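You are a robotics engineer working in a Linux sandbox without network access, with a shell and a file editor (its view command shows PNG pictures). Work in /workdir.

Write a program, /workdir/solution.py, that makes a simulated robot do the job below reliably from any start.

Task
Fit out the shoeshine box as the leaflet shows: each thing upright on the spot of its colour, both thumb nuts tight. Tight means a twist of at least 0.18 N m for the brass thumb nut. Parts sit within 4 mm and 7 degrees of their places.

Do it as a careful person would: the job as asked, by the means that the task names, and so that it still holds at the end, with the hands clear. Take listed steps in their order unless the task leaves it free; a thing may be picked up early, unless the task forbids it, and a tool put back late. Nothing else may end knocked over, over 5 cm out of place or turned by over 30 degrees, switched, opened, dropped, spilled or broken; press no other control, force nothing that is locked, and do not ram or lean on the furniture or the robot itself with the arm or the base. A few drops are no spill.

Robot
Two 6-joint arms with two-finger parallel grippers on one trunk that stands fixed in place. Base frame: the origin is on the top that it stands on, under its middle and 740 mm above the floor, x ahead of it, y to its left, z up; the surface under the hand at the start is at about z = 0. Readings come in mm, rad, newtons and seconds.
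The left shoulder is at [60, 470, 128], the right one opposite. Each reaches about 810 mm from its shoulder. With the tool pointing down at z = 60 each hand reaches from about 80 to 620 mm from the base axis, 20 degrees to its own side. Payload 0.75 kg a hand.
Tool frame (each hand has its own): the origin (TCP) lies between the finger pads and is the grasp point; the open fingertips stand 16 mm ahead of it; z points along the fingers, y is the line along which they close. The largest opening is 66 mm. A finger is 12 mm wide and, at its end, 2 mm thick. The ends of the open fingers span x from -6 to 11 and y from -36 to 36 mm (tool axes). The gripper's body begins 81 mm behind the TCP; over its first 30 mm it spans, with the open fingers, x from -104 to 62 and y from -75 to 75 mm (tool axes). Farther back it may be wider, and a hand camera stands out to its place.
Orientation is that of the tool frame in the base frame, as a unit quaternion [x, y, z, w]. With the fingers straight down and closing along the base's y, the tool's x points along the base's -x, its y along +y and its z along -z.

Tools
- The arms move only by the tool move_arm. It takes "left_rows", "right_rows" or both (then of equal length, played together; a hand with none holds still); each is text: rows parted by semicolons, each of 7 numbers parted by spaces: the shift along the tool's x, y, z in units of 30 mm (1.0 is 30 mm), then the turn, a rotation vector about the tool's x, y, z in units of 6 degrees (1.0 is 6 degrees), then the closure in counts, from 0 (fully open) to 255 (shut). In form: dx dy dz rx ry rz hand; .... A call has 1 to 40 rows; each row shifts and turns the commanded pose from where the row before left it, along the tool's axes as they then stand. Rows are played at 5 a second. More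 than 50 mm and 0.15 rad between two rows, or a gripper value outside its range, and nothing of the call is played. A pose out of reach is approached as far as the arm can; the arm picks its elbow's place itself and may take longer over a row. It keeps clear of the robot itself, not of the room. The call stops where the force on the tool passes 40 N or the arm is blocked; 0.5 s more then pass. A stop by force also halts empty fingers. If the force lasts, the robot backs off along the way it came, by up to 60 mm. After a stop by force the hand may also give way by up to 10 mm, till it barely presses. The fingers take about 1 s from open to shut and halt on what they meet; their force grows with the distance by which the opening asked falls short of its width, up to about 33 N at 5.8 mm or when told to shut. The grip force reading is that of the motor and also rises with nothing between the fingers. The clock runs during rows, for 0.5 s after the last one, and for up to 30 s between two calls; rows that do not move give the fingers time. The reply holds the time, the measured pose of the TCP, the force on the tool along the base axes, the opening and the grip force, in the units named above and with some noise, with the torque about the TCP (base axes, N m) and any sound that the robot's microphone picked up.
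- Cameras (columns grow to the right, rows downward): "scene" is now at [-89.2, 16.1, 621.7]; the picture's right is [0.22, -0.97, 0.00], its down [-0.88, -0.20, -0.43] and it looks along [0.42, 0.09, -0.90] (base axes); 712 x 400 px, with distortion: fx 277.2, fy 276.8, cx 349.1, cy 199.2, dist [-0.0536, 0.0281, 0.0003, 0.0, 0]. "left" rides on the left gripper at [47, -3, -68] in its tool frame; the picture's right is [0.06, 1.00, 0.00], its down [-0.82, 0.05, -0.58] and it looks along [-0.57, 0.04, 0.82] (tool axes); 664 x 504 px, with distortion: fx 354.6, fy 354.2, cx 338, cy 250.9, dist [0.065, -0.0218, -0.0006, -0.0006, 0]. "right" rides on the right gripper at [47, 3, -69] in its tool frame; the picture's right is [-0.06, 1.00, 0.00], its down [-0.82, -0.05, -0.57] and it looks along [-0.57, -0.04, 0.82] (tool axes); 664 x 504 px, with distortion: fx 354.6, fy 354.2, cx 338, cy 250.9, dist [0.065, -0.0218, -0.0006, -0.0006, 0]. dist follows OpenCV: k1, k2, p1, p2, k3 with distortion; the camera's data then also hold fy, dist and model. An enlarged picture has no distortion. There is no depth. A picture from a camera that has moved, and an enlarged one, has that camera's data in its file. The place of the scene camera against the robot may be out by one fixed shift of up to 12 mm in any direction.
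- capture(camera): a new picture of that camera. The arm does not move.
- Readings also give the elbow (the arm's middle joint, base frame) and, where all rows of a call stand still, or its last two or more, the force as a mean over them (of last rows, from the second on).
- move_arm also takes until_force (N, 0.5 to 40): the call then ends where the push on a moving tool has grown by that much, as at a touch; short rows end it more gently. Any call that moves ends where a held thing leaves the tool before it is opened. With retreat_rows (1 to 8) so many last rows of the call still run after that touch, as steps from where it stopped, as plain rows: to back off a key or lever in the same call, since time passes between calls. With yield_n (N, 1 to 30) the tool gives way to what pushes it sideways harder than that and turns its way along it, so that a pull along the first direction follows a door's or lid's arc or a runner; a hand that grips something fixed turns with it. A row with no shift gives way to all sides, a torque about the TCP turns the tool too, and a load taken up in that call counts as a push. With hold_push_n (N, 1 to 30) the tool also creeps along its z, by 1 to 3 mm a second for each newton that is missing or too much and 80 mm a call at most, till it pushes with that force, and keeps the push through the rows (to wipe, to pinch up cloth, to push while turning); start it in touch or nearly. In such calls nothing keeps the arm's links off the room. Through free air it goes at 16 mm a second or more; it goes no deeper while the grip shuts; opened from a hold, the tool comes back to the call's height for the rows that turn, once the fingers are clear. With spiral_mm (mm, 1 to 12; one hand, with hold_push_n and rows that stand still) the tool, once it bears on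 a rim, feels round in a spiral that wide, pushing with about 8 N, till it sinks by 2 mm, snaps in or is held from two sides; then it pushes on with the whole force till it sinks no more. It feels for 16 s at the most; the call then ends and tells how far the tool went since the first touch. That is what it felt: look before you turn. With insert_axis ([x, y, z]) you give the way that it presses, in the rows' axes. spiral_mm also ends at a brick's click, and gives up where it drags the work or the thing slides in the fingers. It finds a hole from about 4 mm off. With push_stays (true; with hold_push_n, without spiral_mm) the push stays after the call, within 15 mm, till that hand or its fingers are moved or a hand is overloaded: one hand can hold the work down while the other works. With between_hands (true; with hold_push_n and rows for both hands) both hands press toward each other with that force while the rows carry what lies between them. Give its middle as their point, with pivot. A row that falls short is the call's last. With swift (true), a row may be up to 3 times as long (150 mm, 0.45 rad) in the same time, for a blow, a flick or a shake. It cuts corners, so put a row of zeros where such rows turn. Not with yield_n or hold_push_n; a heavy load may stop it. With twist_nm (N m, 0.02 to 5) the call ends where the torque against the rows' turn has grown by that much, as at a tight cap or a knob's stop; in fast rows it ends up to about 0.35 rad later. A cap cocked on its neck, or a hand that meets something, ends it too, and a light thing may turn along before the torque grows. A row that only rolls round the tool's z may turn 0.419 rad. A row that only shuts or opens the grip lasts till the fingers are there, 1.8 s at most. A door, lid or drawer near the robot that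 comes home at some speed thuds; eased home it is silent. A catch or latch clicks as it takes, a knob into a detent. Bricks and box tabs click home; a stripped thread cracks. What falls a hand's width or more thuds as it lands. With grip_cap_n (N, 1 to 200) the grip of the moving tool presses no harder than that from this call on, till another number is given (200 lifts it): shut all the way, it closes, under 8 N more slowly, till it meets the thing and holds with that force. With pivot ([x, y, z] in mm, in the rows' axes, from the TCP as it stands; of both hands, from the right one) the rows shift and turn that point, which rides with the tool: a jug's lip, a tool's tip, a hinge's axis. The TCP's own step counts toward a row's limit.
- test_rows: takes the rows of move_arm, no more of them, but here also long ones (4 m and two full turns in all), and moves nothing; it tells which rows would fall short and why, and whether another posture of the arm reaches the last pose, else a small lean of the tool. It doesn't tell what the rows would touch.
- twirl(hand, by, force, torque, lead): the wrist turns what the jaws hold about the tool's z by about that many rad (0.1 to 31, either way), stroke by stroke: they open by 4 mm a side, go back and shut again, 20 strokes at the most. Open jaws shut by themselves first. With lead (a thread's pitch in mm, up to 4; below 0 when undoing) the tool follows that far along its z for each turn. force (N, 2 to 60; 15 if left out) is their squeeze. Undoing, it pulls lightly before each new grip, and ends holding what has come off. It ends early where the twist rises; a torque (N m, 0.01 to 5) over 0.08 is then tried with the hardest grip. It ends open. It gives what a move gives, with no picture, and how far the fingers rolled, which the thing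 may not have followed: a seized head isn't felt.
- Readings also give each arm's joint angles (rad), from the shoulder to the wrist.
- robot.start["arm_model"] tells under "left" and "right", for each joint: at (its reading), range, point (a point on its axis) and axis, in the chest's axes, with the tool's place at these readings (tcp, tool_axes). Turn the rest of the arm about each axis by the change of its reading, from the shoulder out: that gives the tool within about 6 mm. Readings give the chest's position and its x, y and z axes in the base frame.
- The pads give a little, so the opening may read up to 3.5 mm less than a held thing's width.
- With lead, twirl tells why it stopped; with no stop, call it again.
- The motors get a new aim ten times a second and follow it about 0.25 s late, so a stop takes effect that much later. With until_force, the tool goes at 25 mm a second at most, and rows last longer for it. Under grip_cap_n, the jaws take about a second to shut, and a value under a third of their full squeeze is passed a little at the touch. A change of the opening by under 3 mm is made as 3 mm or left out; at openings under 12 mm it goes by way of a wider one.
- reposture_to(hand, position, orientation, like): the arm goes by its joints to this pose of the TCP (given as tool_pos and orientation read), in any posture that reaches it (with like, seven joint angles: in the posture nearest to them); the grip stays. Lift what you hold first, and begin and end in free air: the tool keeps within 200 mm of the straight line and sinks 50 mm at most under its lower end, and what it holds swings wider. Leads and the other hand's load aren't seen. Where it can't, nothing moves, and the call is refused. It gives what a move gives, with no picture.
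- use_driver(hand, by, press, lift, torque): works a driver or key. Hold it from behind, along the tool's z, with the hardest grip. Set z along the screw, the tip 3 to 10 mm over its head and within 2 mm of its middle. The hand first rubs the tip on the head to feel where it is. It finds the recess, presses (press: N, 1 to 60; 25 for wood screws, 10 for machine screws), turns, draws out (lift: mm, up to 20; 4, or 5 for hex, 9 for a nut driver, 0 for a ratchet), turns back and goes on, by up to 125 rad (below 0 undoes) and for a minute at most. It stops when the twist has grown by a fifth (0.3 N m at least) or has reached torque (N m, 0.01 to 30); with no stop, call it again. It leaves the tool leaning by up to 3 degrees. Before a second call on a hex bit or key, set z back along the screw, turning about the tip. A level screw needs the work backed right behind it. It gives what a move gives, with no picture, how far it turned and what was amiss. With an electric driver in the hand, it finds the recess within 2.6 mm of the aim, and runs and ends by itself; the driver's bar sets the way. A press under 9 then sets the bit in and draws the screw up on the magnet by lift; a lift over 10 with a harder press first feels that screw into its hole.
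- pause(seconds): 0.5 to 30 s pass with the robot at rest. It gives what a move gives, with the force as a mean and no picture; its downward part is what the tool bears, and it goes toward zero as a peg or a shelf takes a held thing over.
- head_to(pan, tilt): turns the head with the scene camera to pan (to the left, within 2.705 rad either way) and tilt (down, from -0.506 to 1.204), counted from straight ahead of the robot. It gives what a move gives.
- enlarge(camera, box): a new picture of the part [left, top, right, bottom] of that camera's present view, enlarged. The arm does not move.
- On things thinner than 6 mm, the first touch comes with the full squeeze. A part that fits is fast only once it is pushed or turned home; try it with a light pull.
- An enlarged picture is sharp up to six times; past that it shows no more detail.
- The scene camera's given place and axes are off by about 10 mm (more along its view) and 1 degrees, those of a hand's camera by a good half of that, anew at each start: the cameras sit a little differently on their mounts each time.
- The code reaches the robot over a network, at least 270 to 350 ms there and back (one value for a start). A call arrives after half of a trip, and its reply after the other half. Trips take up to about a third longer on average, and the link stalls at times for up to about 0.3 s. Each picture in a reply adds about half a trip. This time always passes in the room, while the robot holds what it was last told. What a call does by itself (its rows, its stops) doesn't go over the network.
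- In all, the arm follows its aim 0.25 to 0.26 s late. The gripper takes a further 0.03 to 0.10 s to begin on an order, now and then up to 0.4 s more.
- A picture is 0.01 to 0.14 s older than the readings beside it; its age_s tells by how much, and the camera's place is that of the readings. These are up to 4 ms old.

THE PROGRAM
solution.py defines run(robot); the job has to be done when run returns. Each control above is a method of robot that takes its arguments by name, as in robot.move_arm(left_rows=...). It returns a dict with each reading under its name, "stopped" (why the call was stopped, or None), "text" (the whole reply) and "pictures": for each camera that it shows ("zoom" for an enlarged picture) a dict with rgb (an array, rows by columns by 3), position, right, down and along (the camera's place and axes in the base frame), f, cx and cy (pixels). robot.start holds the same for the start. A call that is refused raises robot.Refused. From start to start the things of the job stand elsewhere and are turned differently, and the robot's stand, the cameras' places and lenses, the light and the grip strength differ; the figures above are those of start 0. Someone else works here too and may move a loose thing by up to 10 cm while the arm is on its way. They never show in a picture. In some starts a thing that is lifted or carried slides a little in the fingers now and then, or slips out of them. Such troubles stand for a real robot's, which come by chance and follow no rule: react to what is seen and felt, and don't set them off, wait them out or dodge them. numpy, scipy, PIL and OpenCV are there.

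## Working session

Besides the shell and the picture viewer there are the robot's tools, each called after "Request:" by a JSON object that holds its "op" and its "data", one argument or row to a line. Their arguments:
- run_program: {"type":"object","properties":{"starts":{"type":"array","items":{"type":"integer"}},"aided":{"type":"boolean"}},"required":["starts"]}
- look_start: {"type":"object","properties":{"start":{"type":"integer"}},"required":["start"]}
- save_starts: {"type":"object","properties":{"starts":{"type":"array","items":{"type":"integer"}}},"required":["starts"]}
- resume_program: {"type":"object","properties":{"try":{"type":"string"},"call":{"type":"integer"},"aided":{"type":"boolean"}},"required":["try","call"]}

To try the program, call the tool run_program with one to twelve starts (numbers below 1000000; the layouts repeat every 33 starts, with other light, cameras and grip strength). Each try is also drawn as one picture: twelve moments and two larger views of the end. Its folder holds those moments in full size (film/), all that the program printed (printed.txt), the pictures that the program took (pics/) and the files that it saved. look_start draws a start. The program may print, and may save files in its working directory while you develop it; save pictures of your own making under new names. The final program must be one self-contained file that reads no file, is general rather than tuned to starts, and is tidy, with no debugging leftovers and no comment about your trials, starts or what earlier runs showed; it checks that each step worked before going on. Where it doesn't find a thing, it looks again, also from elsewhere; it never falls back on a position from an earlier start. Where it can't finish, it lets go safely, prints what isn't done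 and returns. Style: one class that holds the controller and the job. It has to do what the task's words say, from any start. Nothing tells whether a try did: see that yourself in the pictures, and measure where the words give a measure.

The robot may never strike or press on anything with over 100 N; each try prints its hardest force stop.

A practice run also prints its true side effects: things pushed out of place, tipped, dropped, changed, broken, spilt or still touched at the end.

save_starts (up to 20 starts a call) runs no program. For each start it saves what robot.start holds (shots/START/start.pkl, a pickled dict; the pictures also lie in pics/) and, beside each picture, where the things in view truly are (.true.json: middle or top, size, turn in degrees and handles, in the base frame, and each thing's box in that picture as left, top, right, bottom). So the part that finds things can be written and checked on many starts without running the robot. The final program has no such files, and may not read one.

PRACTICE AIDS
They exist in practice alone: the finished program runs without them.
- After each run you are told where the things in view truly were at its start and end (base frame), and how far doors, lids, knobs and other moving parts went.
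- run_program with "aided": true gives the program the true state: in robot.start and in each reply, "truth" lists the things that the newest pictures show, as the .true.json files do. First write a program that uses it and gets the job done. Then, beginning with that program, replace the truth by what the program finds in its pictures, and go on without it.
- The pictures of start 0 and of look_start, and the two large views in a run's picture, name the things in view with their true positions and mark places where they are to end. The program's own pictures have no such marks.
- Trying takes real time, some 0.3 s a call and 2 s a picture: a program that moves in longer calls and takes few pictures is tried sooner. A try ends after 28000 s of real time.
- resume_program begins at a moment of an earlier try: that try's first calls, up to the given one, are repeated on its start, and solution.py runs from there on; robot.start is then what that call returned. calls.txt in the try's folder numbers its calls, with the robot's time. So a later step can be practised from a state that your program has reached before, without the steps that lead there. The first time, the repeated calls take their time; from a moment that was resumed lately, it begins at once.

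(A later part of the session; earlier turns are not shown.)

```bash
cd /workdir; cat src/p1_geometry.py
```

```text
"""Fits out the shoeshine box as its leaflet shows.

Every thing has a small solid model whose edges are fitted to the pictures. One Kalman filter
joins these fits into the places of the things and the errors of the arms and cameras. Grasps
and paths are planned over a height map of the table. Lengths are in mm, angles in rad, and a
pose is a 4 x 4 matrix.
"""
import math
from collections import Counter
from contextlib import suppress
from functools import lru_cache
from itertools import product
from types import SimpleNamespace

import cv2
import numpy as np
from scipy.spatial import ConvexHull
from scipy.spatial.transform import Rotation


# ---------------------------------------------------------------------------- poses

def shift(x=0.0, y=0.0, z=0.0):
    pose = np.eye(4)
    pose[:3, 3] = x, y, z
    return pose


def turn(x=0.0, y=0.0, z=0.0):
    pose = np.eye(4)
    pose[:3, :3] = cv2.Rodrigues(np.array([x, y, z], float))[0]
    return pose


def twist(six):
    """The pose with this shift and rotation vector."""
    pose = turn(*six[3:])
    pose[:3, 3] = six[:3]
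    return pose


def untwist(pose):
    return np.r_[pose[:3, 3], Rotation.from_matrix(pose[:3, :3]).as_rotvec()]


def inverse(pose):
    back = np.eye(4)
    back[:3, :3] = pose[:3, :3].T
    back[:3, 3] = -pose[:3, :3].T @ pose[:3, 3]
    return back


def apply(pose, points):
    return np.asarray(points) @ pose[:3, :3].T + pose[:3, 3]


def slerp(start, end, share):
    return start @ twist(share * untwist(inverse(start) @ end))


def yaw_of(pose):
    return math.atan2(pose[1, 0], pose[0, 0])


def tilt_of(pose):
    return math.acos(np.clip(pose[2, 2], -1, 1))


def level(pose, z):
    """The upright pose at the same place and heading, at height z."""
    return shift(pose[0, 3], pose[1, 3], z) @ turn(z=yaw_of(pose))


# ---------------------------------------------------------------------------- solids

COLOURS = dict(
    table=(150, 147, 137), dark=(95, 58, 40), floor=(150, 118, 80), light=(150, 112, 65),
    brass=(160, 120, 25), blue=(35, 80, 170), white=(195, 197, 210), yellow=(180, 145, 25),
    black=(70, 70, 77), red=(165, 40, 40), green=(45, 115, 55), sole=(38, 68, 62),
    shade=(75, 56, 32), hole=(25, 18, 14), bore=(150, 112, 25), robot=(54, 54, 58),
    rib=(40, 40, 42), paper=(190, 190, 195), label=(150, 150, 160))
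# Against the table, as logarithms: red less green, blue less green, least and most lightness.
TINTS = dict(
    red=(0.95, 0.08, -1.0, -0.3), green=(-0.6, -0.38, -1.0, -0.35), blue=(-0.55, 0.6, -1.0, -0.2),
    yellow=(0.16, -0.85, -0.9, 0.25), black=(-0.04, 0.12, -1.5, -0.6), white=(-0.03, 0.09, -0.1, 0.4),
    dark=(0.27, -0.12, -1.3, -0.45), light=(0.19, -0.27, -1.0, -0.1), sole=(-0.36, 0.02, -1.3, -0.7),
    paper=(-0.025, 0.075, 0.1, 0.4), table=(0, 0, -0.45, 0.06), glare=(-0.04, -0.33, 0.05, 0.4))


def solid(corners, colour, lines=(), rings=(), cone=None):
    """A convex body, with the lines, rings and round side that a camera may see as edges."""
    corners = np.array(corners, float)
    planes = np.unique(ConvexHull(corners).equations.round(6), axis=0)
    faces = planes[:, :3].copy()
    if cone:
        faces[:, 0], faces[:, 1] = np.hypot(faces[:, 0], faces[:, 1]), 0
    middle = (corners.min(0) + corners.max(0)) / 2
    return SimpleNamespace(
        corners=corners, planes=planes, faces=faces, colour=COLOURS[colour], middle=middle,
        radius=np.linalg.norm(corners - middle, axis=1).max(), frame=np.eye(4),
        lines=[(corners[i], corners[j]) for i, j in lines], rings=rings, cone=cone)


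def block(xs, ys, zs, colour):
    lines = [(i, i | bit) for i in range(8) for bit in (1, 2, 4) if not i & bit]
    return solid(list(product(xs, ys, zs)), colour, lines)


def cone(low, high, colour, x=0.0, y=0.0, rings=(0, 1), side=True):
    """An upright cone between two circles, each given as (radius, height)."""
    around = np.arange(32) * np.pi / 16
    circles = [(x, y, *low), (x, y, *high)]
    corners = [(x + 1.002 * r * np.cos(a), y + 1.002 * r * np.sin(a), z)
               for r, z in (low, high) for a in around]
    body = solid(corners, colour, rings=[circles[i] for i in rings], cone=circles)
    body.cone = circles if side else None
    return body


def disc(radius, z, colour, x=0.0, y=0.0):
    return cone((radius, z), (radius, z + 0.05), colour, x, y, rings=(1,), side=False)


def wedge(corners, colour, lines=()):
    """A wedge that rises from its first corner to its third, cut into steps for the height map."""
    body = solid(corners, colour, lines)
    (low, y, foot), (high, _, top) = corners[0], corners[2]
    back = body.corners[:, 0].min()
    body.steps = [np.array(list(product((low + (high - low) * k / 20, back), (-y, y),
                                        [foot + (top - foot) * (k + 1) / 20]))) for k in range(20)]
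    return body


def moved(body, pose):
    """A body at another pose; its lines, rings and round side stay in its own frame."""
    return SimpleNamespace(**dict(
        vars(body), corners=apply(pose, body.corners), planes=body.planes @ inverse(pose),
        faces=body.faces @ pose[:3, :3].T, middle=apply(pose, body.middle), frame=pose @ body.frame))


def skin(solids, spacing, facing):
    """Points over those faces of the solids that do not look away from a direction."""
    points = []
    for body in solids:
        hull = ConvexHull(body.corners)
        for a, b, c in body.corners[hull.simplices[hull.equations[:, :3] @ facing > -0.3]]:
            n = int(max(np.linalg.norm([b - a, c - a, c - b], axis=1)) / spacing * 1.5) + 1
            i, j = np.nonzero(np.add.outer(np.arange(n + 1), np.arange(n + 1)) <= n)
            points.append(a + np.outer(i / n, b - a) + np.outer(j / n, c - a))
    points = np.vstack(points)
    thinned = points[np.unique(np.round(points / spacing), axis=0, return_index=True)[1]]
    return np.vstack([thinned] + [body.corners for body in solids if len(body.corners) < 20])


# ---------------------------------------------------------------------------- the things

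FLOOR, RIM, POST_TOP, STUD_TOP, STUD_X, SLOT_X = 12.0, 46.0, 122.0, 147.0, 126.0, 39.0
BAR_TOP = POST_TOP + 12
FINGERTIP, PADS = shift(3.6, 0, 15.8), shift(3.6, 0, 8)
LEANS = (-0.45, -0.22, 0, 0.17, 0.34, 0.51, 0.68)
STEEP_LEANS = (-0.68, -0.5, -0.3, 0, 0.3, 0.65, 0.89)
SPOTS = dict(blue=(-79, 35), white=(0, 35), yellow=(79, 35),
             black=(-79, -35), red=(0, -35), green=(79, -35))
SOLE = [(-84, 0), (-80.2, 11.3), (-67.4, 19.3), (-51.7, 21), (-26.3, 18.4), (0, 18.3),
        (25.7, 27.6), (43.9, 30.3), (61.3, 30.2), (74.8, 25.6), (82.5, 17), (84.8, 8.5),
        (74.4, -8.6), (62.3, -19.4), (42.9, -29.2), (26.2, -30.3), (-24.5, -23.1), (-66, -19.7),
        (-79.8, -12.1)]


def box_solids():
    solids = [block((-116, 116), (-68, 68), (4, FLOOR), "floor")]
    for s in (-1, 1):
        solids += [block((-124, 124), (68 * s, 76 * s), (4, RIM), "dark"),
                   block((116 * s, 124 * s), (-68, 68), (4, RIM), "dark"),
                   block((116 * s, 135.8 * s), (-19.8, 19.8), (FLOOR, POST_TOP), "dark"),
                   cone((4, POST_TOP), (4, STUD_TOP), "brass", STUD_X * s, rings=(), side=False)]
        for t in (-1, 1):
            solids.append(block((110 * s, 116 * s), (2.9 * t, 6.9 * t), (FLOOR, 42), "dark"))
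            solids += [block((x + 2.9 * t, x + 6.9 * t), (62 * s, 68 * s), (FLOOR, 42), "dark")
                       for x in (-SLOT_X, SLOT_X)]
    return solids + [disc(22, FLOOR, colour, *spot) for colour, spot in SPOTS.items()]


def holder_solids():
    return [block((-50, 50), (-45, 45), (0, 12), "dark")] + [
        block((-45, 45), (y + 4.2 * s, y + 8.2 * s), (12, 26), "dark")
        for y in (-35, 0, 35) for s in (-1, 1)]


def divider_solids(upper, lower):
    """A divider from its upper and lower stretches; the walls of an upper notch lie in shade."""
    walls = [x for xs in upper for x in xs][1:-1]
    return ([block(xs, (-2.5, 2.5), (22, 44), "light") for xs in upper]
            + [block(xs, (-2.5, 2.5), (0, 22), "light") for xs in lower]
            + [solid(block((x - 0.02, x + 0.02), (-2.48, 2.48), (22, 43.98), "shade").corners,
                     "shade") for x in walls])


def bottle_solids(colour):
    return [cone((20, 0), (20, 69.5), colour), cone((20, 69.5), (10, 79), colour, rings=()),
            cone((12.7, 80), (12.7, 94.8), colour)]


def jar_solids(colour):
    """The side of the lowest part is left out, as its pale label hardly shows against the table."""
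    return [cone((23, 0), (23, 23), colour, rings=(0,), side=False),
            cone((23, 23), (23, 32), colour, rings=()),
            cone((23, 32), (20.5, 40), colour, rings=(), side=False),
            cone((22.3, 40), (22.3, 55.6), colour)]


def brush_solids():
    return [cone((16, 0), (15, 17), "black", rings=(), side=False),
            cone((17, 17), (17, 27.3), "yellow"),
            cone((17, 27.3), (8, 33), "yellow", rings=(), side=False),
            cone((8, 33), (8, 60), "yellow", rings=()),
            cone((8, 60), (10.2, 75), "yellow", rings=(1,))]


def nut_solids():
    return [cone((9, 0), (9, 5.4), "brass", rings=(0,), side=False), disc(4.2, -0.05, "bore"),
            cone((15.15, 5.4), (15, 16), "brass"), disc(4.2, 16, "bore")]


def bar_solids():
    solids = [block((-140, 140), (-15.9, 15.9), (0, 12), "dark")]
    for s in (-1, 1):
        solids += [disc(4.65, 12, "hole", STUD_X * s),
                   cone((4, 12), (3.4, 23), "light", 35 * s, rings=(), side=False)]
    return solids


def footrest_solids():
    solids = []
    for part in ([16, 17, 18, 0, 1, 2, 3, 4], [4, 5, 15, 16], list(range(5, 16))):
        n = len(part)
        lines = [(i + k, (i + 1) % n + k) for i in range(n) for k in (0, n)
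                 if (part[(i + 1) % n] - part[i]) % len(SOLE) == 1]
        solids.append(solid([(*SOLE[i], z) for z in (0, 12) for i in part], "sole", lines))
    return (solids + [disc(4.3, 12, "hole", x) for x in (-35, 35)]
            + [block((-49.9, -43.1), (-17.8, 17.8), (12, 21.6), "rib")]
            + [block((x - 2, x + 2), (-12.1, 20), (12, 13), "rib") for x in (8, 18, 48, 58)])


def leaflet_solids():
    corners = [(x, y, z) for y in (-210, 210) for x, z in ((0, 0), (-193, 0), (-153, 265))]
    return [wedge(corners, "paper", [(0, 3), (2, 5), (0, 2), (3, 5)])]


def rings(*circles, x=0.0, y=0.0):
    """Eight points on each level circle, given as (radius, height)."""
    return [(x + radius * math.cos(a), y + radius * math.sin(a), z)
            for radius, z in circles for a in np.arange(8) * np.pi / 4]


def on_sheet(*rows):
    """Points on the leaflet, from rows of (height along the sheet, places across it)."""
    return [(-up / 2, y, 0.866 * up) for up, ys in rows for y in ys]


def abreast(*rows):
    """Points to both sides of a round thing's axis, from rows of (distance, height)."""
    return [(0, side * y, z) for y, z in rows for side in (-1, 1)]


def kind(solids, marks, symmetry=1, width=0.0, tip=0.0, offsets=(0,), seats=(), gates=(),
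         hangs=False, leans=LEANS):
    """What is known of a sort of thing.

    marks: colours, each with points that show it and points that do not;
    symmetry: how many turns about its upright leave it the same (24 stands for round);
    width, tip, offsets: its width in the grip, the fingertips' height and their places along it;
    seats: its places in the box; gates: heights over the seat where it may catch on the way in;
    hangs: whether it is gripped above its middle, so that it hangs upright;
    leans: how the fingers may lean when they grip it.
    """
    flips = (0,) if symmetry > 1 and seats else (0, np.pi)
    return SimpleNamespace(
        solids=solids, width=width, tip=tip, seats=seats, gates=gates,
        hangs=hangs, give=np.array([1, 1, 1, 1, 0.15 if hangs else 1, 1]),
        marks=[(colour, list(inside), list(outside)) for colour, inside, outside in marks],
        grasps=[shift(offset, 0, tip) @ turn(z=flip)
                @ shift(6 * math.sin(lean), 0, 5 * abs(math.sin(lean))) @ turn(y=np.pi - lean)
                @ inverse(FINGERTIP) for offset, lean, flip in product(offsets, leans, flips)],
        turns=[turn(z=2 * np.pi * k / symmetry) for k in range(symmetry)], round=symmetry > 2,
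        top=max(body.corners[:, 2].max() for body in solids),
        skin=skin(solids, 5, (0, 0, -1)) if width else None, rest=np.eye(4), falls=[], righted=None)


def may_fall(sort, solids, angle, height, middle, offsets, **marks):
    """Adds a way in which a round thing may come to lie, a quarter turn on from the last one.

    It is then tipped by an angle, and the point of its axis at middle lies at a height. With no
    marks of its own, it stands on its head and looks much as before.
    """
    rest = shift(z=height) @ turn(y=angle) @ shift(z=-middle)
    marks = [(colour, *(apply(rest, abreast(*rows)) for rows in pair)) for colour, pair in marks.items()]
    fall = kind([moved(body, rest) for body in solids], marks or sort.marks, 1 if marks else 24,
                sort.width, max(2.5, height - 8), offsets, leans=STEEP_LEANS)
    fall.rest, fall.righted = rest, [sort, *sort.falls][-1]
    sort.falls.append(fall)
    return sort


def cell_kind(solids, colour, inside, outside, width, tip):
    return kind(solids, [(colour, rings(*inside), rings(*outside))], 24, width, tip,
                seats=[shift(*SPOTS[colour], FLOOR)], gates=(44,), hangs=True)


def bottle_kind(colour):
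    sort = cell_kind(bottle_solids(colour), colour, [(6, 95), (15, 74)], [(21, 95), (28, 74)], 40, 54)
    labelled = [cone((20, 0), (20, 69.5), "label", rings=()), *sort.solids[1:]]
    return may_fall(sort, labelled, np.pi / 2, 20, 45, (-18, 0, 14),
                    anything=(product([12], (8, 25, 42, 60)), [(0, -22), *product([33], (10, 35, 60))]),
                    **{colour: ([(10, 73), (5, 83), (5, 91)], [(24, 88), (0, 118)])})


def jar_kind(colour):
    sort = cell_kind(jar_solids(colour), colour, [(6, 56), (16, 56)], [(30, 56)], 44.6, 41)
    return may_fall(sort, sort.solids, np.pi / 2, 23, 28, (-10, 20),
                    anything=(product([14], (5, 18)), [(37, 12), (0, -24)]),
                    **{colour: (product((5, 14), (34, 50)), [(37, 45), (0, 80), (5, 12)])})


def brush_kind():
    sort = cell_kind(brush_solids(), "yellow", [(4, 75), (3, 52), (12, 30)], [(18, 75), (25, 30)], 18, 52)
    return may_fall(sort, sort.solids, np.pi / 2 + 0.14, 13, 54, (-6, 8),
                    yellow=([(11, 22), (2, 36), (2, 50), (3, 70)], [(18, 55), (0, 92)]),
                    anything=([(9, 5), (9, 12)], [(28, 8)]))


def nut_kind():
    sort = kind(nut_solids(), [("brass", rings((10, 16)), rings((22, 16)))], 24, 29.5, 4, (-3.3, 2),
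                [shift(x, 0, BAR_TOP) for x in (-STUD_X, STUD_X)], (13,))
    may_fall(sort, sort.solids, np.pi / 2, 15, 10.7, (0,),
             brass=([(3, 10.7), (9, 10.7)], [(26, 10.7), (0, -14), (0, 34)]))
    return may_fall(sort, sort.solids, np.pi, 5.3, 10.7, (0,))


def divider_kind(upper, lower, offsets, seats, gates):
    end = upper[-1][1]
    marks = [("light", product(np.linspace(8 - end, end - 8, 8), [0], (30, 40)),
              product((-end - 10, end + 10), [0], (30, 40)))]
    return kind(divider_solids(upper, lower), marks, 2, 5, 23, offsets, seats, gates)


SHORT_DIVIDER = divider_kind(
    [(-67, 67)], [(-67, -3), (3, 67)], (-55, -42, -33, -24),
    [shift(x, 0, FLOOR) @ turn(z=np.pi / 2) for x in (-SLOT_X, SLOT_X)], (44, 31, 22))
NUT = nut_kind()
KINDS = {
    "box": kind(box_solids(), [(colour, rings((10, FLOOR), x=x, y=y), ())
                               for colour, (x, y) in SPOTS.items()]
                + [("dark", product(range(-100, 101, 40), (-72, 72), [RIM]), ())]),
    "leaflet": kind(leaflet_solids(), [(
        "paper", on_sheet((292, (60, 120, 200)), (245, (-135, -35, 80)), (150, (-125, 55)),
                          *[(up, (-201, -25, 15, 201)) for up in (14, 45, 75)]),
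        on_sheet((45, (-220, -130, -70, 60, 140, 220)), (210, (-220, -150, -50, 50, 150, 220)),
                 (-10, (-190, 0, 190)), (314, (-190, 0, 190))))]),
    "holder": kind(holder_solids(), [("dark", product((-40, 0, 40), (-42, -18, 18, 42), [16]),
                                      rings((80, 16)))], 2),
    "long divider": divider_kind([(-115, -42.2), (-35.8, 35.8), (42.2, 115)], [(-115, 115)],
                                 (-60, -15, 0, 15, 60), [shift(z=FLOOR)], (30,)),
    "short divider 1": SHORT_DIVIDER,
    "short divider 2": SHORT_DIVIDER,
    "brush": brush_kind(),
    "white bottle": bottle_kind("white"),
    "blue bottle": bottle_kind("blue"),
    "green jar": jar_kind("green"),
    "red jar": jar_kind("red"),
    "black jar": jar_kind("black"),
    "bar": kind(bar_solids(), [("dark", product(range(-132, 133, 24), (-9, 9), [12]),
                                [*product((-150, 150), (-9, 0, 9), [12]),
                                 *product((-120, -40, 40, 120), (-26, 26), [12])])],
                2, 32, 3, (-122, -60, -15, 0, 15, 60, 122), [shift(z=POST_TOP)], (25,)),
    "nut 1": NUT,
    "nut 2": NUT,
    "footrest": kind(footrest_solids(), [("sole", [(0.92 * x, 0.7 * y, 12) for x, y in SOLE],
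                                          [(1.1 * x, 1.4 * y, 12) for x, y in SOLE])],
                     1, 43, 3, (-14,), [shift(z=BAR_TOP)], (11,)),
}
IN_HOLDER = {"long divider": shift(0, 35, 12), "short divider 1": shift(0, 0, 12),
             "short divider 2": shift(0, -35, 12)}
STEPS = [name for name in KINDS if KINDS[name].seats]
PLAINEST_FIRST = ("box", "leaflet", "holder", "bar", "footrest", "blue bottle", "green jar",
                  "red jar", "black jar", "brush", "white bottle", "nut 1", "nut 2")


# ---------------------------------------------------------------------------- the robot

HANDS = ("left", "right")
UPPER_ARM, FOREARM, WRIST = 305.9, 300.0, 199.7
LOWEST = np.array([-2.9, -1.5, 0.28, -1.6, 0.2, -2.95])
HIGHEST = np.array([2.9, 1.38, 2.8, 1.6, 2.14, 2.95])
LEVERS = np.array([600, 600, 450, 250, 250, 250])
CLOSURES = ((0, 5.6, 9.9, 22.1, 34.9, 49.9, 66), (255, 235, 215, 170, 120, 60, 0))
HAND_BODY = [block((-38, 30), (-76, 76), (-110, -81), "robot"),
             block((38, 62), (-14, 14), (-100, -71), "robot"),
             block((-114, -38), (-24, 24), (-140, -92), "robot"),
             block((-40, 32), (-32, 32), (-225, -110), "robot")]
HAND_CORNERS = np.vstack([body.corners for body in HAND_BODY])
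LINK = [block((-33, 33), (-33, 33), (-20, 310), "robot")]
UPPER_ARM_BACK = [(-85, y, 300) for y in (-25, 25)]
FOREARM_UNDERSIDE = [(35, y, z) for y in (-30, 0, 30) for z in range(150, 320, 15)]
ARM_BASE = [solid(apply(turn(z=np.pi / 8), rings((108, 0), (108, 11))), "robot"),
            cone((74, 11), (74, 78), "robot"), cone((52, 78), (52, 165), "robot"),
            block((-210, -60), (-55, 55), (0, 70), "robot")]
# By height, how near to the axis of its base the robot lets a hand come.
KEEP_OUT = ((15, 30, 98, 102), (107, 115, 115, 0))
POLE = [cone((56, 0), (56, 20), "robot"), cone((40, 20), (40, 130), "robot"),
        wedge([(x, y, z) for y in (-32, 32) for x, z in ((25, 130), (-40, 130), (-210, 560))],
              "robot")]


def links(shoulder, joints):
    """The frames of upper arm, forearm and tool; the z of each runs along its link."""
    waist, lift, elbow, roll, pitch, spin = joints
    upper = shift(*shoulder) @ turn(z=waist) @ turn(y=lift)
    fore = upper @ shift(z=UPPER_ARM) @ turn(y=elbow)
    tool = fore @ shift(z=FOREARM) @ turn(z=roll) @ turn(y=pitch) @ turn(z=spin) @ shift(z=WRIST)
    return upper, fore, tool


def joints_for(shoulder, tool):
    """The joints, elbow up, that give this pose; beyond reach, those of the stretched arm."""
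    x, y, z = tool[:3, 3] - WRIST * tool[:3, 2] - shoulder
    out = math.hypot(x, y)
    bend = (out * out + z * z - UPPER_ARM ** 2 - FOREARM ** 2) / (2 * UPPER_ARM * FOREARM)
    elbow = math.acos(max(-1.0, min(1.0, bend)))
    waist = math.atan2(y, x)
    lift = math.atan2(out, z) - math.atan2(FOREARM * math.sin(elbow),
                                           UPPER_ARM + FOREARM * math.cos(elbow))
    rest = (turn(z=waist) @ turn(y=lift + elbow)).T @ tool
    return np.array([waist, lift, elbow, math.atan2(rest[1, 2], rest[0, 2]),
                     math.acos(max(-1.0, min(1.0, rest[2, 2]))),
                     math.atan2(rest[2, 1], -rest[2, 0])])


def joint_errors(errors, joints):
    """How far the joints stand from their readings: offsets, and give under the arm's weight."""
    upper, fore = math.sin(joints[1]), math.sin(joints[1] + joints[2])
    hand = math.sin(joints[1] + joints[2] + joints[4])
    return errors[:6] + (0, errors[6] * upper + errors[7] * fore, errors[8] * fore, 0,
                         errors[9] * hand, 0)


@lru_cache(maxsize=64)
def finger_solids(opening):
    sections = [((-1.35, 8.6), (-0.1, 1.5), 15.8), ((-19, 18.3), (4.9, 23.5), -33),
                ((-27, 26), (7.2, 27), -55), ((-27, 28), (9.7, 27), -81)]
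    return [solid([(x, s * (opening / 2 + y), z) for xs, ys, z in sections
                   for x, y in product(xs, ys)], "robot", [(0, 2), (2, 3), (0, 4), (3, 7)])
            for s in (-1, 1)]


@lru_cache(maxsize=64)
def hand_skin(opening):
    return np.vstack([skin(finger_solids(opening), 3.5, (0, 0, 1)), skin(HAND_BODY, 7, (0, 0, 1))])


# ---------------------------------------------------------------------------- height map

MAP_CORNER, MAP_CELL, MAP_SHAPE = np.array([-260, -860]), 2.0, (860, 540)
MARGINS = (2, 4, 8, 14, 26, 40)
TABLE_NEAR, TABLE_WIDTH, RACK_CORNER = -80, 1260, (-765, 35)


def height_maps(bodies, edges):
    """How high things stand over each cell of the table, grown by each of the margins.

    A wall rises at the table's far edge, and a rack stands off the near end of its left edge;
    edges tells where these two are.
    """
    heights = np.full(MAP_SHAPE, -50, np.float32)
    parts = [apply(pose, corners) for pose, solids in bodies for body in solids
             for corners in getattr(body, "steps", [body.corners])]
    for corners in sorted(parts, key=lambda corners: corners[:, 2].max()):
        cells = np.round((corners[:, :2] - MAP_CORNER) / MAP_CELL).astype(np.int32)
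        cv2.fillConvexPoly(heights, cv2.convexHull(cells), float(corners[:, 2].max()))
    wall, rack = (edges + [(0, 0), RACK_CORNER] - MAP_CORNER) // int(MAP_CELL)
    heights[:, wall[0]:] = heights[rack[1]:, :rack[0]] = 1000
    sizes = [2 * int(margin / MAP_CELL) + 1 for margin in MARGINS]
    return [cv2.dilate(heights, cv2.getStructuringElement(cv2.MORPH_ELLIPSE, (size, size)))
            + margin * (0.7 + margin / 100) for size, margin in zip(sizes, MARGINS)]


def clearance(maps, points, floor):
    """The widest margin that all points keep; 0 if they touch a thing or are under floor."""
    if points[:, 2].min() < floor:
        return 0
    cells = ((points[:, :2] - MAP_CORNER) / MAP_CELL + 0.5).astype(int)
    index = np.ravel_multi_index((cells[:, 1], cells[:, 0]), MAP_SHAPE, mode="clip")
    heights = points[:, 2]
    for margin, grown in zip(MARGINS[::-1], maps[::-1]):
        near = heights < grown.take(index)
        if not near.any():
            return margin
        index, heights = index[near], heights[near]
    return 0
```

```bash
cd /workdir; cat src/p2_vision.py
```

```text
# ---------------------------------------------------------------------------- fitting edges

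def camera_pose(picture):
    pose = shift(*picture["position"])
    left, _, right = np.linalg.svd(np.c_[picture["right"], picture["down"], picture["along"]])
    pose[:3, :3] = left @ right
    return pose


def make_view(camera, picture):
    """A picture without distortion, with its camera's data."""
    rgb = np.asarray(picture["rgb"])
    focal = np.array([picture["f"], picture.get("fy", picture["f"])])
    centre = np.array([picture["cx"], picture["cy"]])
    valid = np.ones(rgb.shape[:2], np.uint8)
    if "dist" in picture:
        lens = np.array([[focal[0], 0, centre[0]], [0, focal[1], centre[1]], [0, 0, 1]])
        grid = cv2.initUndistortRectifyMap(lens, np.asarray(picture["dist"], float), None, lens,
                                           rgb.shape[1::-1], cv2.CV_32FC1)
        rgb = cv2.remap(rgb, *grid, cv2.INTER_CUBIC, borderMode=cv2.BORDER_REPLICATE)
        valid = cv2.remap(valid, *grid, cv2.INTER_NEAREST)
    return SimpleNamespace(
        camera=camera, pose=camera_pose(picture), focal=focal, centre=centre, rgb=rgb, slopes={},
        image=cv2.GaussianBlur(rgb.astype(np.float32) / 20, (0, 0), 0.7),
        valid=cv2.erode(valid, np.ones((9, 9)), borderValue=0))


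def project(view, points):
    return points[..., :2] / np.maximum(points[..., 2:], 1.0) * view.focal + view.centre


def sample(image, pixels):
    """The image at a two-dimensional array of pixel places; 0 outside."""
    return cv2.remap(image, np.clip(pixels, -9, 9999).astype(np.float32), None, cv2.INTER_LINEAR)


def cast(view, bodies, pixels):
    """Depth, colour, slant and plane of the nearest solid's face behind each pixel."""
    rays = np.c_[(pixels - view.centre) / view.focal, np.ones(len(pixels))]
    units = rays / np.linalg.norm(rays, axis=1, keepdims=True)
    depth, face, plane = np.full(len(rays), 1e6), np.zeros((len(rays), 3)), np.ones((len(rays), 4))
    colour = np.tile(np.array(COLOURS["table"], float), (len(rays), 1))
    for pose, solids in bodies:
        eye = inverse(pose)[:3, 3]
        for body in solids:
            middle = apply(pose, body.middle)
            index = np.nonzero(middle @ middle - (units @ middle) ** 2 < body.radius ** 2 + 0.1)[0]
            if not len(index):
                continue
            slope = rays[index] @ (pose[:3, :3] @ body.planes[:, :3].T) + 1e-12
            meet = -(body.planes[:, :3] @ eye + body.planes[:, 3]) / slope
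            entry = np.where(slope < 0, meet, -1e9)
            near = entry.max(1)
            hit = (near < np.where(slope > 0, meet, 1e9).min(1)) & (near > 1) & (near < depth[index])
            index, met = index[hit], entry[hit].argmax(1)
            depth[index], colour[index] = near[hit], body.colour
            face[index] = body.faces[met] @ pose[:3, :3].T
            plane[index] = body.planes[met] @ inverse(pose)
    return depth, colour, face, plane


def edge_points(body, eye, spacing):
    """Points along a solid's edges as seen from eye, and the edges' directions there."""
    eye, lines = apply(inverse(body.frame), eye), list(body.lines)
    points, tangents = [np.zeros((0, 3))], [np.zeros((0, 3))]
    if body.cone:
        (x, y, r0, z0), (_, _, r1, z1) = body.cone
        radius = r0 + (r1 - r0) * (eye[2] - z0) / (z1 - z0)
        spread = math.acos(np.clip(radius / (math.hypot(eye[0] - x, eye[1] - y) + 1e-6), -1, 1))
        for a in math.atan2(eye[1] - y, eye[0] - x) + np.array([-spread, spread]):
            out = np.array([math.cos(a), math.sin(a), 0])
            lines.append(((x, y, z0) + r0 * out, (x, y, z1) + r1 * out))
    for start, end in lines:
        length = np.linalg.norm(end - start)
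        n = max(2, int(length / spacing))
        points.append(start + np.outer((np.arange(n) + 0.5) / n, end - start))
        tangents.append(np.tile((end - start) / length, (n, 1)))
    for x, y, radius, z in body.rings:
        a = np.linspace(0, 2 * np.pi, max(16, int(2 * np.pi * radius / spacing)), False)
        points.append(np.c_[x + radius * np.cos(a), y + radius * np.sin(a), 0 * a + z])
        tangents.append(np.c_[-np.sin(a), np.cos(a), 0 * a])
    return apply(body.frame, np.vstack(points)), np.vstack(tangents) @ body.frame[:3, :3].T


def visible_edges(view, pose, solids, others):
    """The edge points that the camera should see, with their normals and changes of colour."""
    eye = inverse(pose)[:3, 3]
    spacing = min(6 * np.linalg.norm(eye) / view.focal[0], 6)
    points, tangents = map(np.vstack, zip(*(edge_points(body, eye, spacing) for body in solids)))
    seen = apply(pose, points)
    pixels = project(view, seen)
    along = project(view, seen + 0.1 * tangents @ pose[:3, :3].T) - pixels
    length = np.linalg.norm(along, axis=1)
    size = np.maximum(seen[:, 2], 1) / view.focal[0]
    keep = (seen[:, 2] > 15) & (length * size > 0.025) & (sample(view.valid, pixels[None])[0] > 0)
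    points, pixels, size, seen = points[keep], pixels[keep], size[keep], seen[keep]
    normals = along[keep, ::-1] * (-1, 1) / length[keep, None]
    close = np.maximum(0.45, 0.12 / size)
    across = np.array([-close - 1.4, -close, close, close + 1.4])[..., None] * normals
    depth, colour, face, plane = [part.reshape(4, len(points), *part.shape[1:]) for part in cast(
        view, [(pose, solids)] + others, (pixels + across).reshape(-1, 2))]
    flush = np.abs((plane[..., :3] * seen).sum(2) + plane[..., 3]) < 0.05
    depth = np.where(flush, 0, depth - seen[:, 2])

    def same(i, j):
        return ((np.abs(colour[i] - colour[j]).sum(1) < 1)
                & (np.linalg.norm(face[i] - face[j], axis=1) < 0.5)
                & (np.abs(depth[i] - depth[j]) < 3 + 15 * size))

    keep = ((np.minimum(depth[1], depth[2]) > -5 - 3 * size)
            & (np.maximum(depth[1], depth[2]) > -1 - 2 * size)
            & ~same(1, 2) & same(0, 1) & same(2, 3))
    before, after = colour[0, keep], colour[3, keep]
    changes = np.array([1.25 * after + 20 - 0.8 * before, 0.8 * after - 1.25 * before - 20])
    return SimpleNamespace(points=points[keep], normals=normals[keep], size=size[keep],
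                           changes=changes / np.linalg.norm(changes, axis=2, keepdims=True),
                           weight=np.where(np.linalg.norm(after - before, axis=1) > 30, 1, 0.35))


def edge_strength(slope, changes):
    """0 to 1: how well a colour slope across an edge agrees with it, whichever side is lit."""
    steep = np.linalg.norm(slope, axis=-1) + 1e-6
    agree = np.maximum((slope * changes[0]).sum(-1), (slope * changes[1]).sum(-1)) / steep
    return np.clip(0.1 + agree, 0, 1) * steep ** 2 / (steep ** 2 + 0.05)


def match_edges(view, pixels, edges, spread):
    """For each edge point, how far along its normal the picture has an edge, and how good."""
    reach = int(2 * spread + 1)
    line = pixels[:, None] + np.arange(-reach - 2, reach + 3)[:, None] * edges.normals[:, None]
    along = edges.normals[:, None, ::-1] * (-1, 1)
    profile = sum(sample(view.image, line + step * along) for step in (-1.5, 0, 1.5)) / 3
    slope = (profile[:, 2:] - profile[:, :-2]) / 2
    steep = np.linalg.norm(slope, axis=2)
    before, here, after = steep[:, :-2], steep[:, 1:-1], steep[:, 2:]
    bend = np.minimum(before - 2 * here + after, -1e-6)
    offset = np.arange(-reach, reach + 1) + np.clip((before - after) / (2 * bend), -0.5, 0.5)
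    good = edge_strength(slope[:, 1:-1], edges.changes[:, :, None]) * (here >= before) * (here > after)
    best = (good * np.exp(-0.5 * (offset / spread) ** 2)).argmax(1)
    rows = np.arange(len(best))
    return offset[rows, best], good[rows, best]


def edge_jacobian(view, pose, edges):
    """How each edge point moves along its normal, in pixels, when the thing shifts and turns."""
    seen = apply(pose, edges.points)
    flat = edges.normals * view.focal / seen[:, 2:]
    push = np.c_[flat, -(flat * seen[:, :2]).sum(1) / seen[:, 2]] @ pose[:3, :3]
    return np.c_[push, np.cross(edges.points, push)]


def blurred_slopes(view, blur):
    if blur not in view.slopes:
        soft = cv2.GaussianBlur(view.image, (0, 0), blur) * (blur / 2)
        view.slopes[blur] = [cv2.Sobel(soft, cv2.CV_32F, *axis, ksize=1) / 2
                             for axis in ((1, 0), (0, 1))]
    return view.slopes[blur]


def importance(jacobian, edges, known):
    """Each edge point's part in a score: more for the few that alone tell of some motion."""
    spread = np.linalg.inv((jacobian.T * edges.weight) @ jacobian + 4 * known)
    leverage = edges.weight * ((jacobian @ spread) * jacobian).sum(1)
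    return (leverage / leverage.sum() + edges.weight / edges.weight.sum()) / 2


def search(view, pose, edges, prior):
    """The move within the prior that best lays the edges on the picture, from coarse to fine."""
    jacobian = edge_jacobian(view, pose, edges)
    spread = math.sqrt(((jacobian @ prior) * jacobian).sum(1).mean())
    if spread < 1.5:
        return np.zeros(6)
    random = np.random.default_rng(0)
    known, stiff = np.linalg.inv(prior), jacobian.T @ jacobian / len(jacobian)
    some = np.searchsorted(importance(jacobian, edges, known).cumsum(), (np.arange(150) + 0.5) / 150)
    some, weight = np.unique(some, return_counts=True)
    normals, weight = edges.normals[some], weight / 150
    moves = random.multivariate_normal(np.zeros(6), 2 * prior, 1500)
    for blur in [b for b in (12, 8, 5, 3.5, 2.5) if b < 0.6 * spread] + [2, 1.5]:
        turned = edges.points[some] @ Rotation.from_rotvec(moves[:, 3:]).as_matrix().swapaxes(1, 2)
        pixels = project(view, apply(pose, turned + moves[:, None, :3]))
        slope = sum(sample(image, pixels) * normals[:, [axis]]
                    for axis, image in enumerate(blurred_slopes(view, blur)))
        score = (edge_strength(slope / 2, edges.changes[:, some]) @ weight
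                 - 0.003 * ((moves @ known) * moves).sum(1))
        best = moves[np.argsort(-score)[:30]]
        jitter = np.linalg.inv(known + 3 * stiff / blur ** 2)
        moves = np.vstack([best, best.repeat(20, 0)
                           + random.multivariate_normal(np.zeros(6), jitter, 600, "ignore")])
    return moves[0]


def track(view, pose, solids, prior, others):
    """Fits a thing near pose. others(move) gives the bodies around it, in the camera's frame.

    Gives its move, the covariance of that and the share of its edges that were found;
    or None if too little of it is in view.
    """
    move, known = np.zeros(6), np.linalg.inv(prior)
    for stage, spread in enumerate((0, 2.5, 2, 1.5, 1.2, 1)):
        if stage in (0, 1, 4):
            edges = visible_edges(view, pose @ twist(move), solids, others(move))
            if edges.weight.sum() < 10:
                return None
        if not spread:
            move = search(view, pose, edges, prior)
            continue
        now = pose @ twist(move)
        miss, good = match_edges(view, project(view, apply(now, edges.points)), edges, spread)
        jacobian, step = edge_jacobian(view, now, edges), np.zeros(6)
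        noise = np.hypot(0.4, 0.12 / edges.size)
        trust = np.clip(1.5 * good - 0.25, 0, 1) * edges.weight / noise ** 2 / max(1, len(good) / 60)
        for _ in range(4):
            weight = trust / (1 + ((miss - jacobian @ step) / (1.4 * spread * noise)) ** 2)
            information = (jacobian.T * weight) @ jacobian + known
            step = np.linalg.solve(information, (jacobian.T * weight) @ miss - known @ move)
        move = move + step
    edges.found = (good > 0.2) & (np.abs(miss - jacobian @ step) < 2.5 * noise)
    return SimpleNamespace(move=move, covariance=np.linalg.inv(information), edges=edges,
                           share=edges.found @ importance(jacobian, edges, known),
                           surprise=math.sqrt(move @ known @ move))


# ---------------------------------------------------------------------------- finding colours

def tints(view, table):
    """Each pixel's tint against that of the table, which most of these pixels show."""
    logs, size = np.log(view.image * 20 + 6), np.array(view.rgb.shape[1::-1])

    def terms(pixels):
        u, v = np.moveaxis(pixels / size - 0.5, -1, 0)
        return np.stack([u ** 0, u, v, u * u, u * v, v * v], -1)

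    values, basis = sample(logs, table[None])[0], terms(table)
    light = np.outer(np.eye(6)[0], np.median(values, 0))
    for _ in range(6):
        weighted = basis.T / (1 + (np.linalg.norm(values - basis @ light, axis=1) / 0.12) ** 4)
        light = np.linalg.solve(weighted @ basis + np.diag([0] + [0.3] * 5), weighted @ values)
    red, green, blue = np.moveaxis(logs - terms(np.indices(size).T) @ light, -1, 0)
    return np.dstack([red - green, blue - green, (red + green + blue) / 3]).astype(np.float32)


def likeness(tint, colour):
    """0 to 1: how well tints agree with a colour, which gloss may have made paler."""
    if colour == "anything":
        return 1 - likeness(tint, "table")
    if colour == "brass":
        return np.maximum(likeness(tint, "yellow"), likeness(tint, "glare"))
    hue, lightness = np.array(TINTS[colour][:2]), TINTS[colour][2:]
    fullness = np.clip(tint[..., :2] @ hue / (hue @ hue + 1e-9), 0.65, 1.25)
    miss = np.linalg.norm(tint[..., :2] - fullness[..., None] * hue, axis=-1)
    beyond = tint[..., 2] - np.clip(tint[..., 2], *lightness)
    return np.exp(-0.5 * ((miss / (0.03 + 0.1 * np.linalg.norm(hue))) ** 2 + (beyond / 0.1) ** 2))


def best_places(marks, symmetry, shows, taken):
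    """The poses, best first and with their scores, at which marks fall on their colours.

    shows(colour, z) and taken are maps of the table, as fine as every second cell of a height map.
    """
    cell = 2 * MAP_CELL
    yaws = np.arange(1 if symmetry > 2 else 120 // symmetry) * np.pi / 60
    scores = np.zeros((len(yaws), *taken.shape), np.float32)
    for colour, inside, outside in marks:
        for points, weight in ((inside, 1.0), (outside, -0.6)):
            for x, y, z in points:
                layer = (shows(colour, round(z)) - 2 * taken * (weight > 0)) * weight
                layer = (layer / len(points) / len(marks)).astype(np.float32)
                for score, place in zip(scores, complex(x, y) * np.exp(1j * yaws) / cell):
                    score += np.roll(layer, (-round(place.imag), -round(place.real)), (0, 1))
    places = []
    while len(places) < 5 and scores.max() > 0.3:
        k, row, column = np.unravel_index(scores.argmax(), scores.shape)
        places.append((scores.max(), shift(*MAP_CORNER + cell * np.array([column, row]))
                       @ turn(z=yaws[k])))
        alike = np.cos((yaws - yaws[k]) * symmetry) > 0.5
        scores[alike, max(0, row - 7):row + 8, max(0, column - 7):column + 8] = 0
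    return places
```

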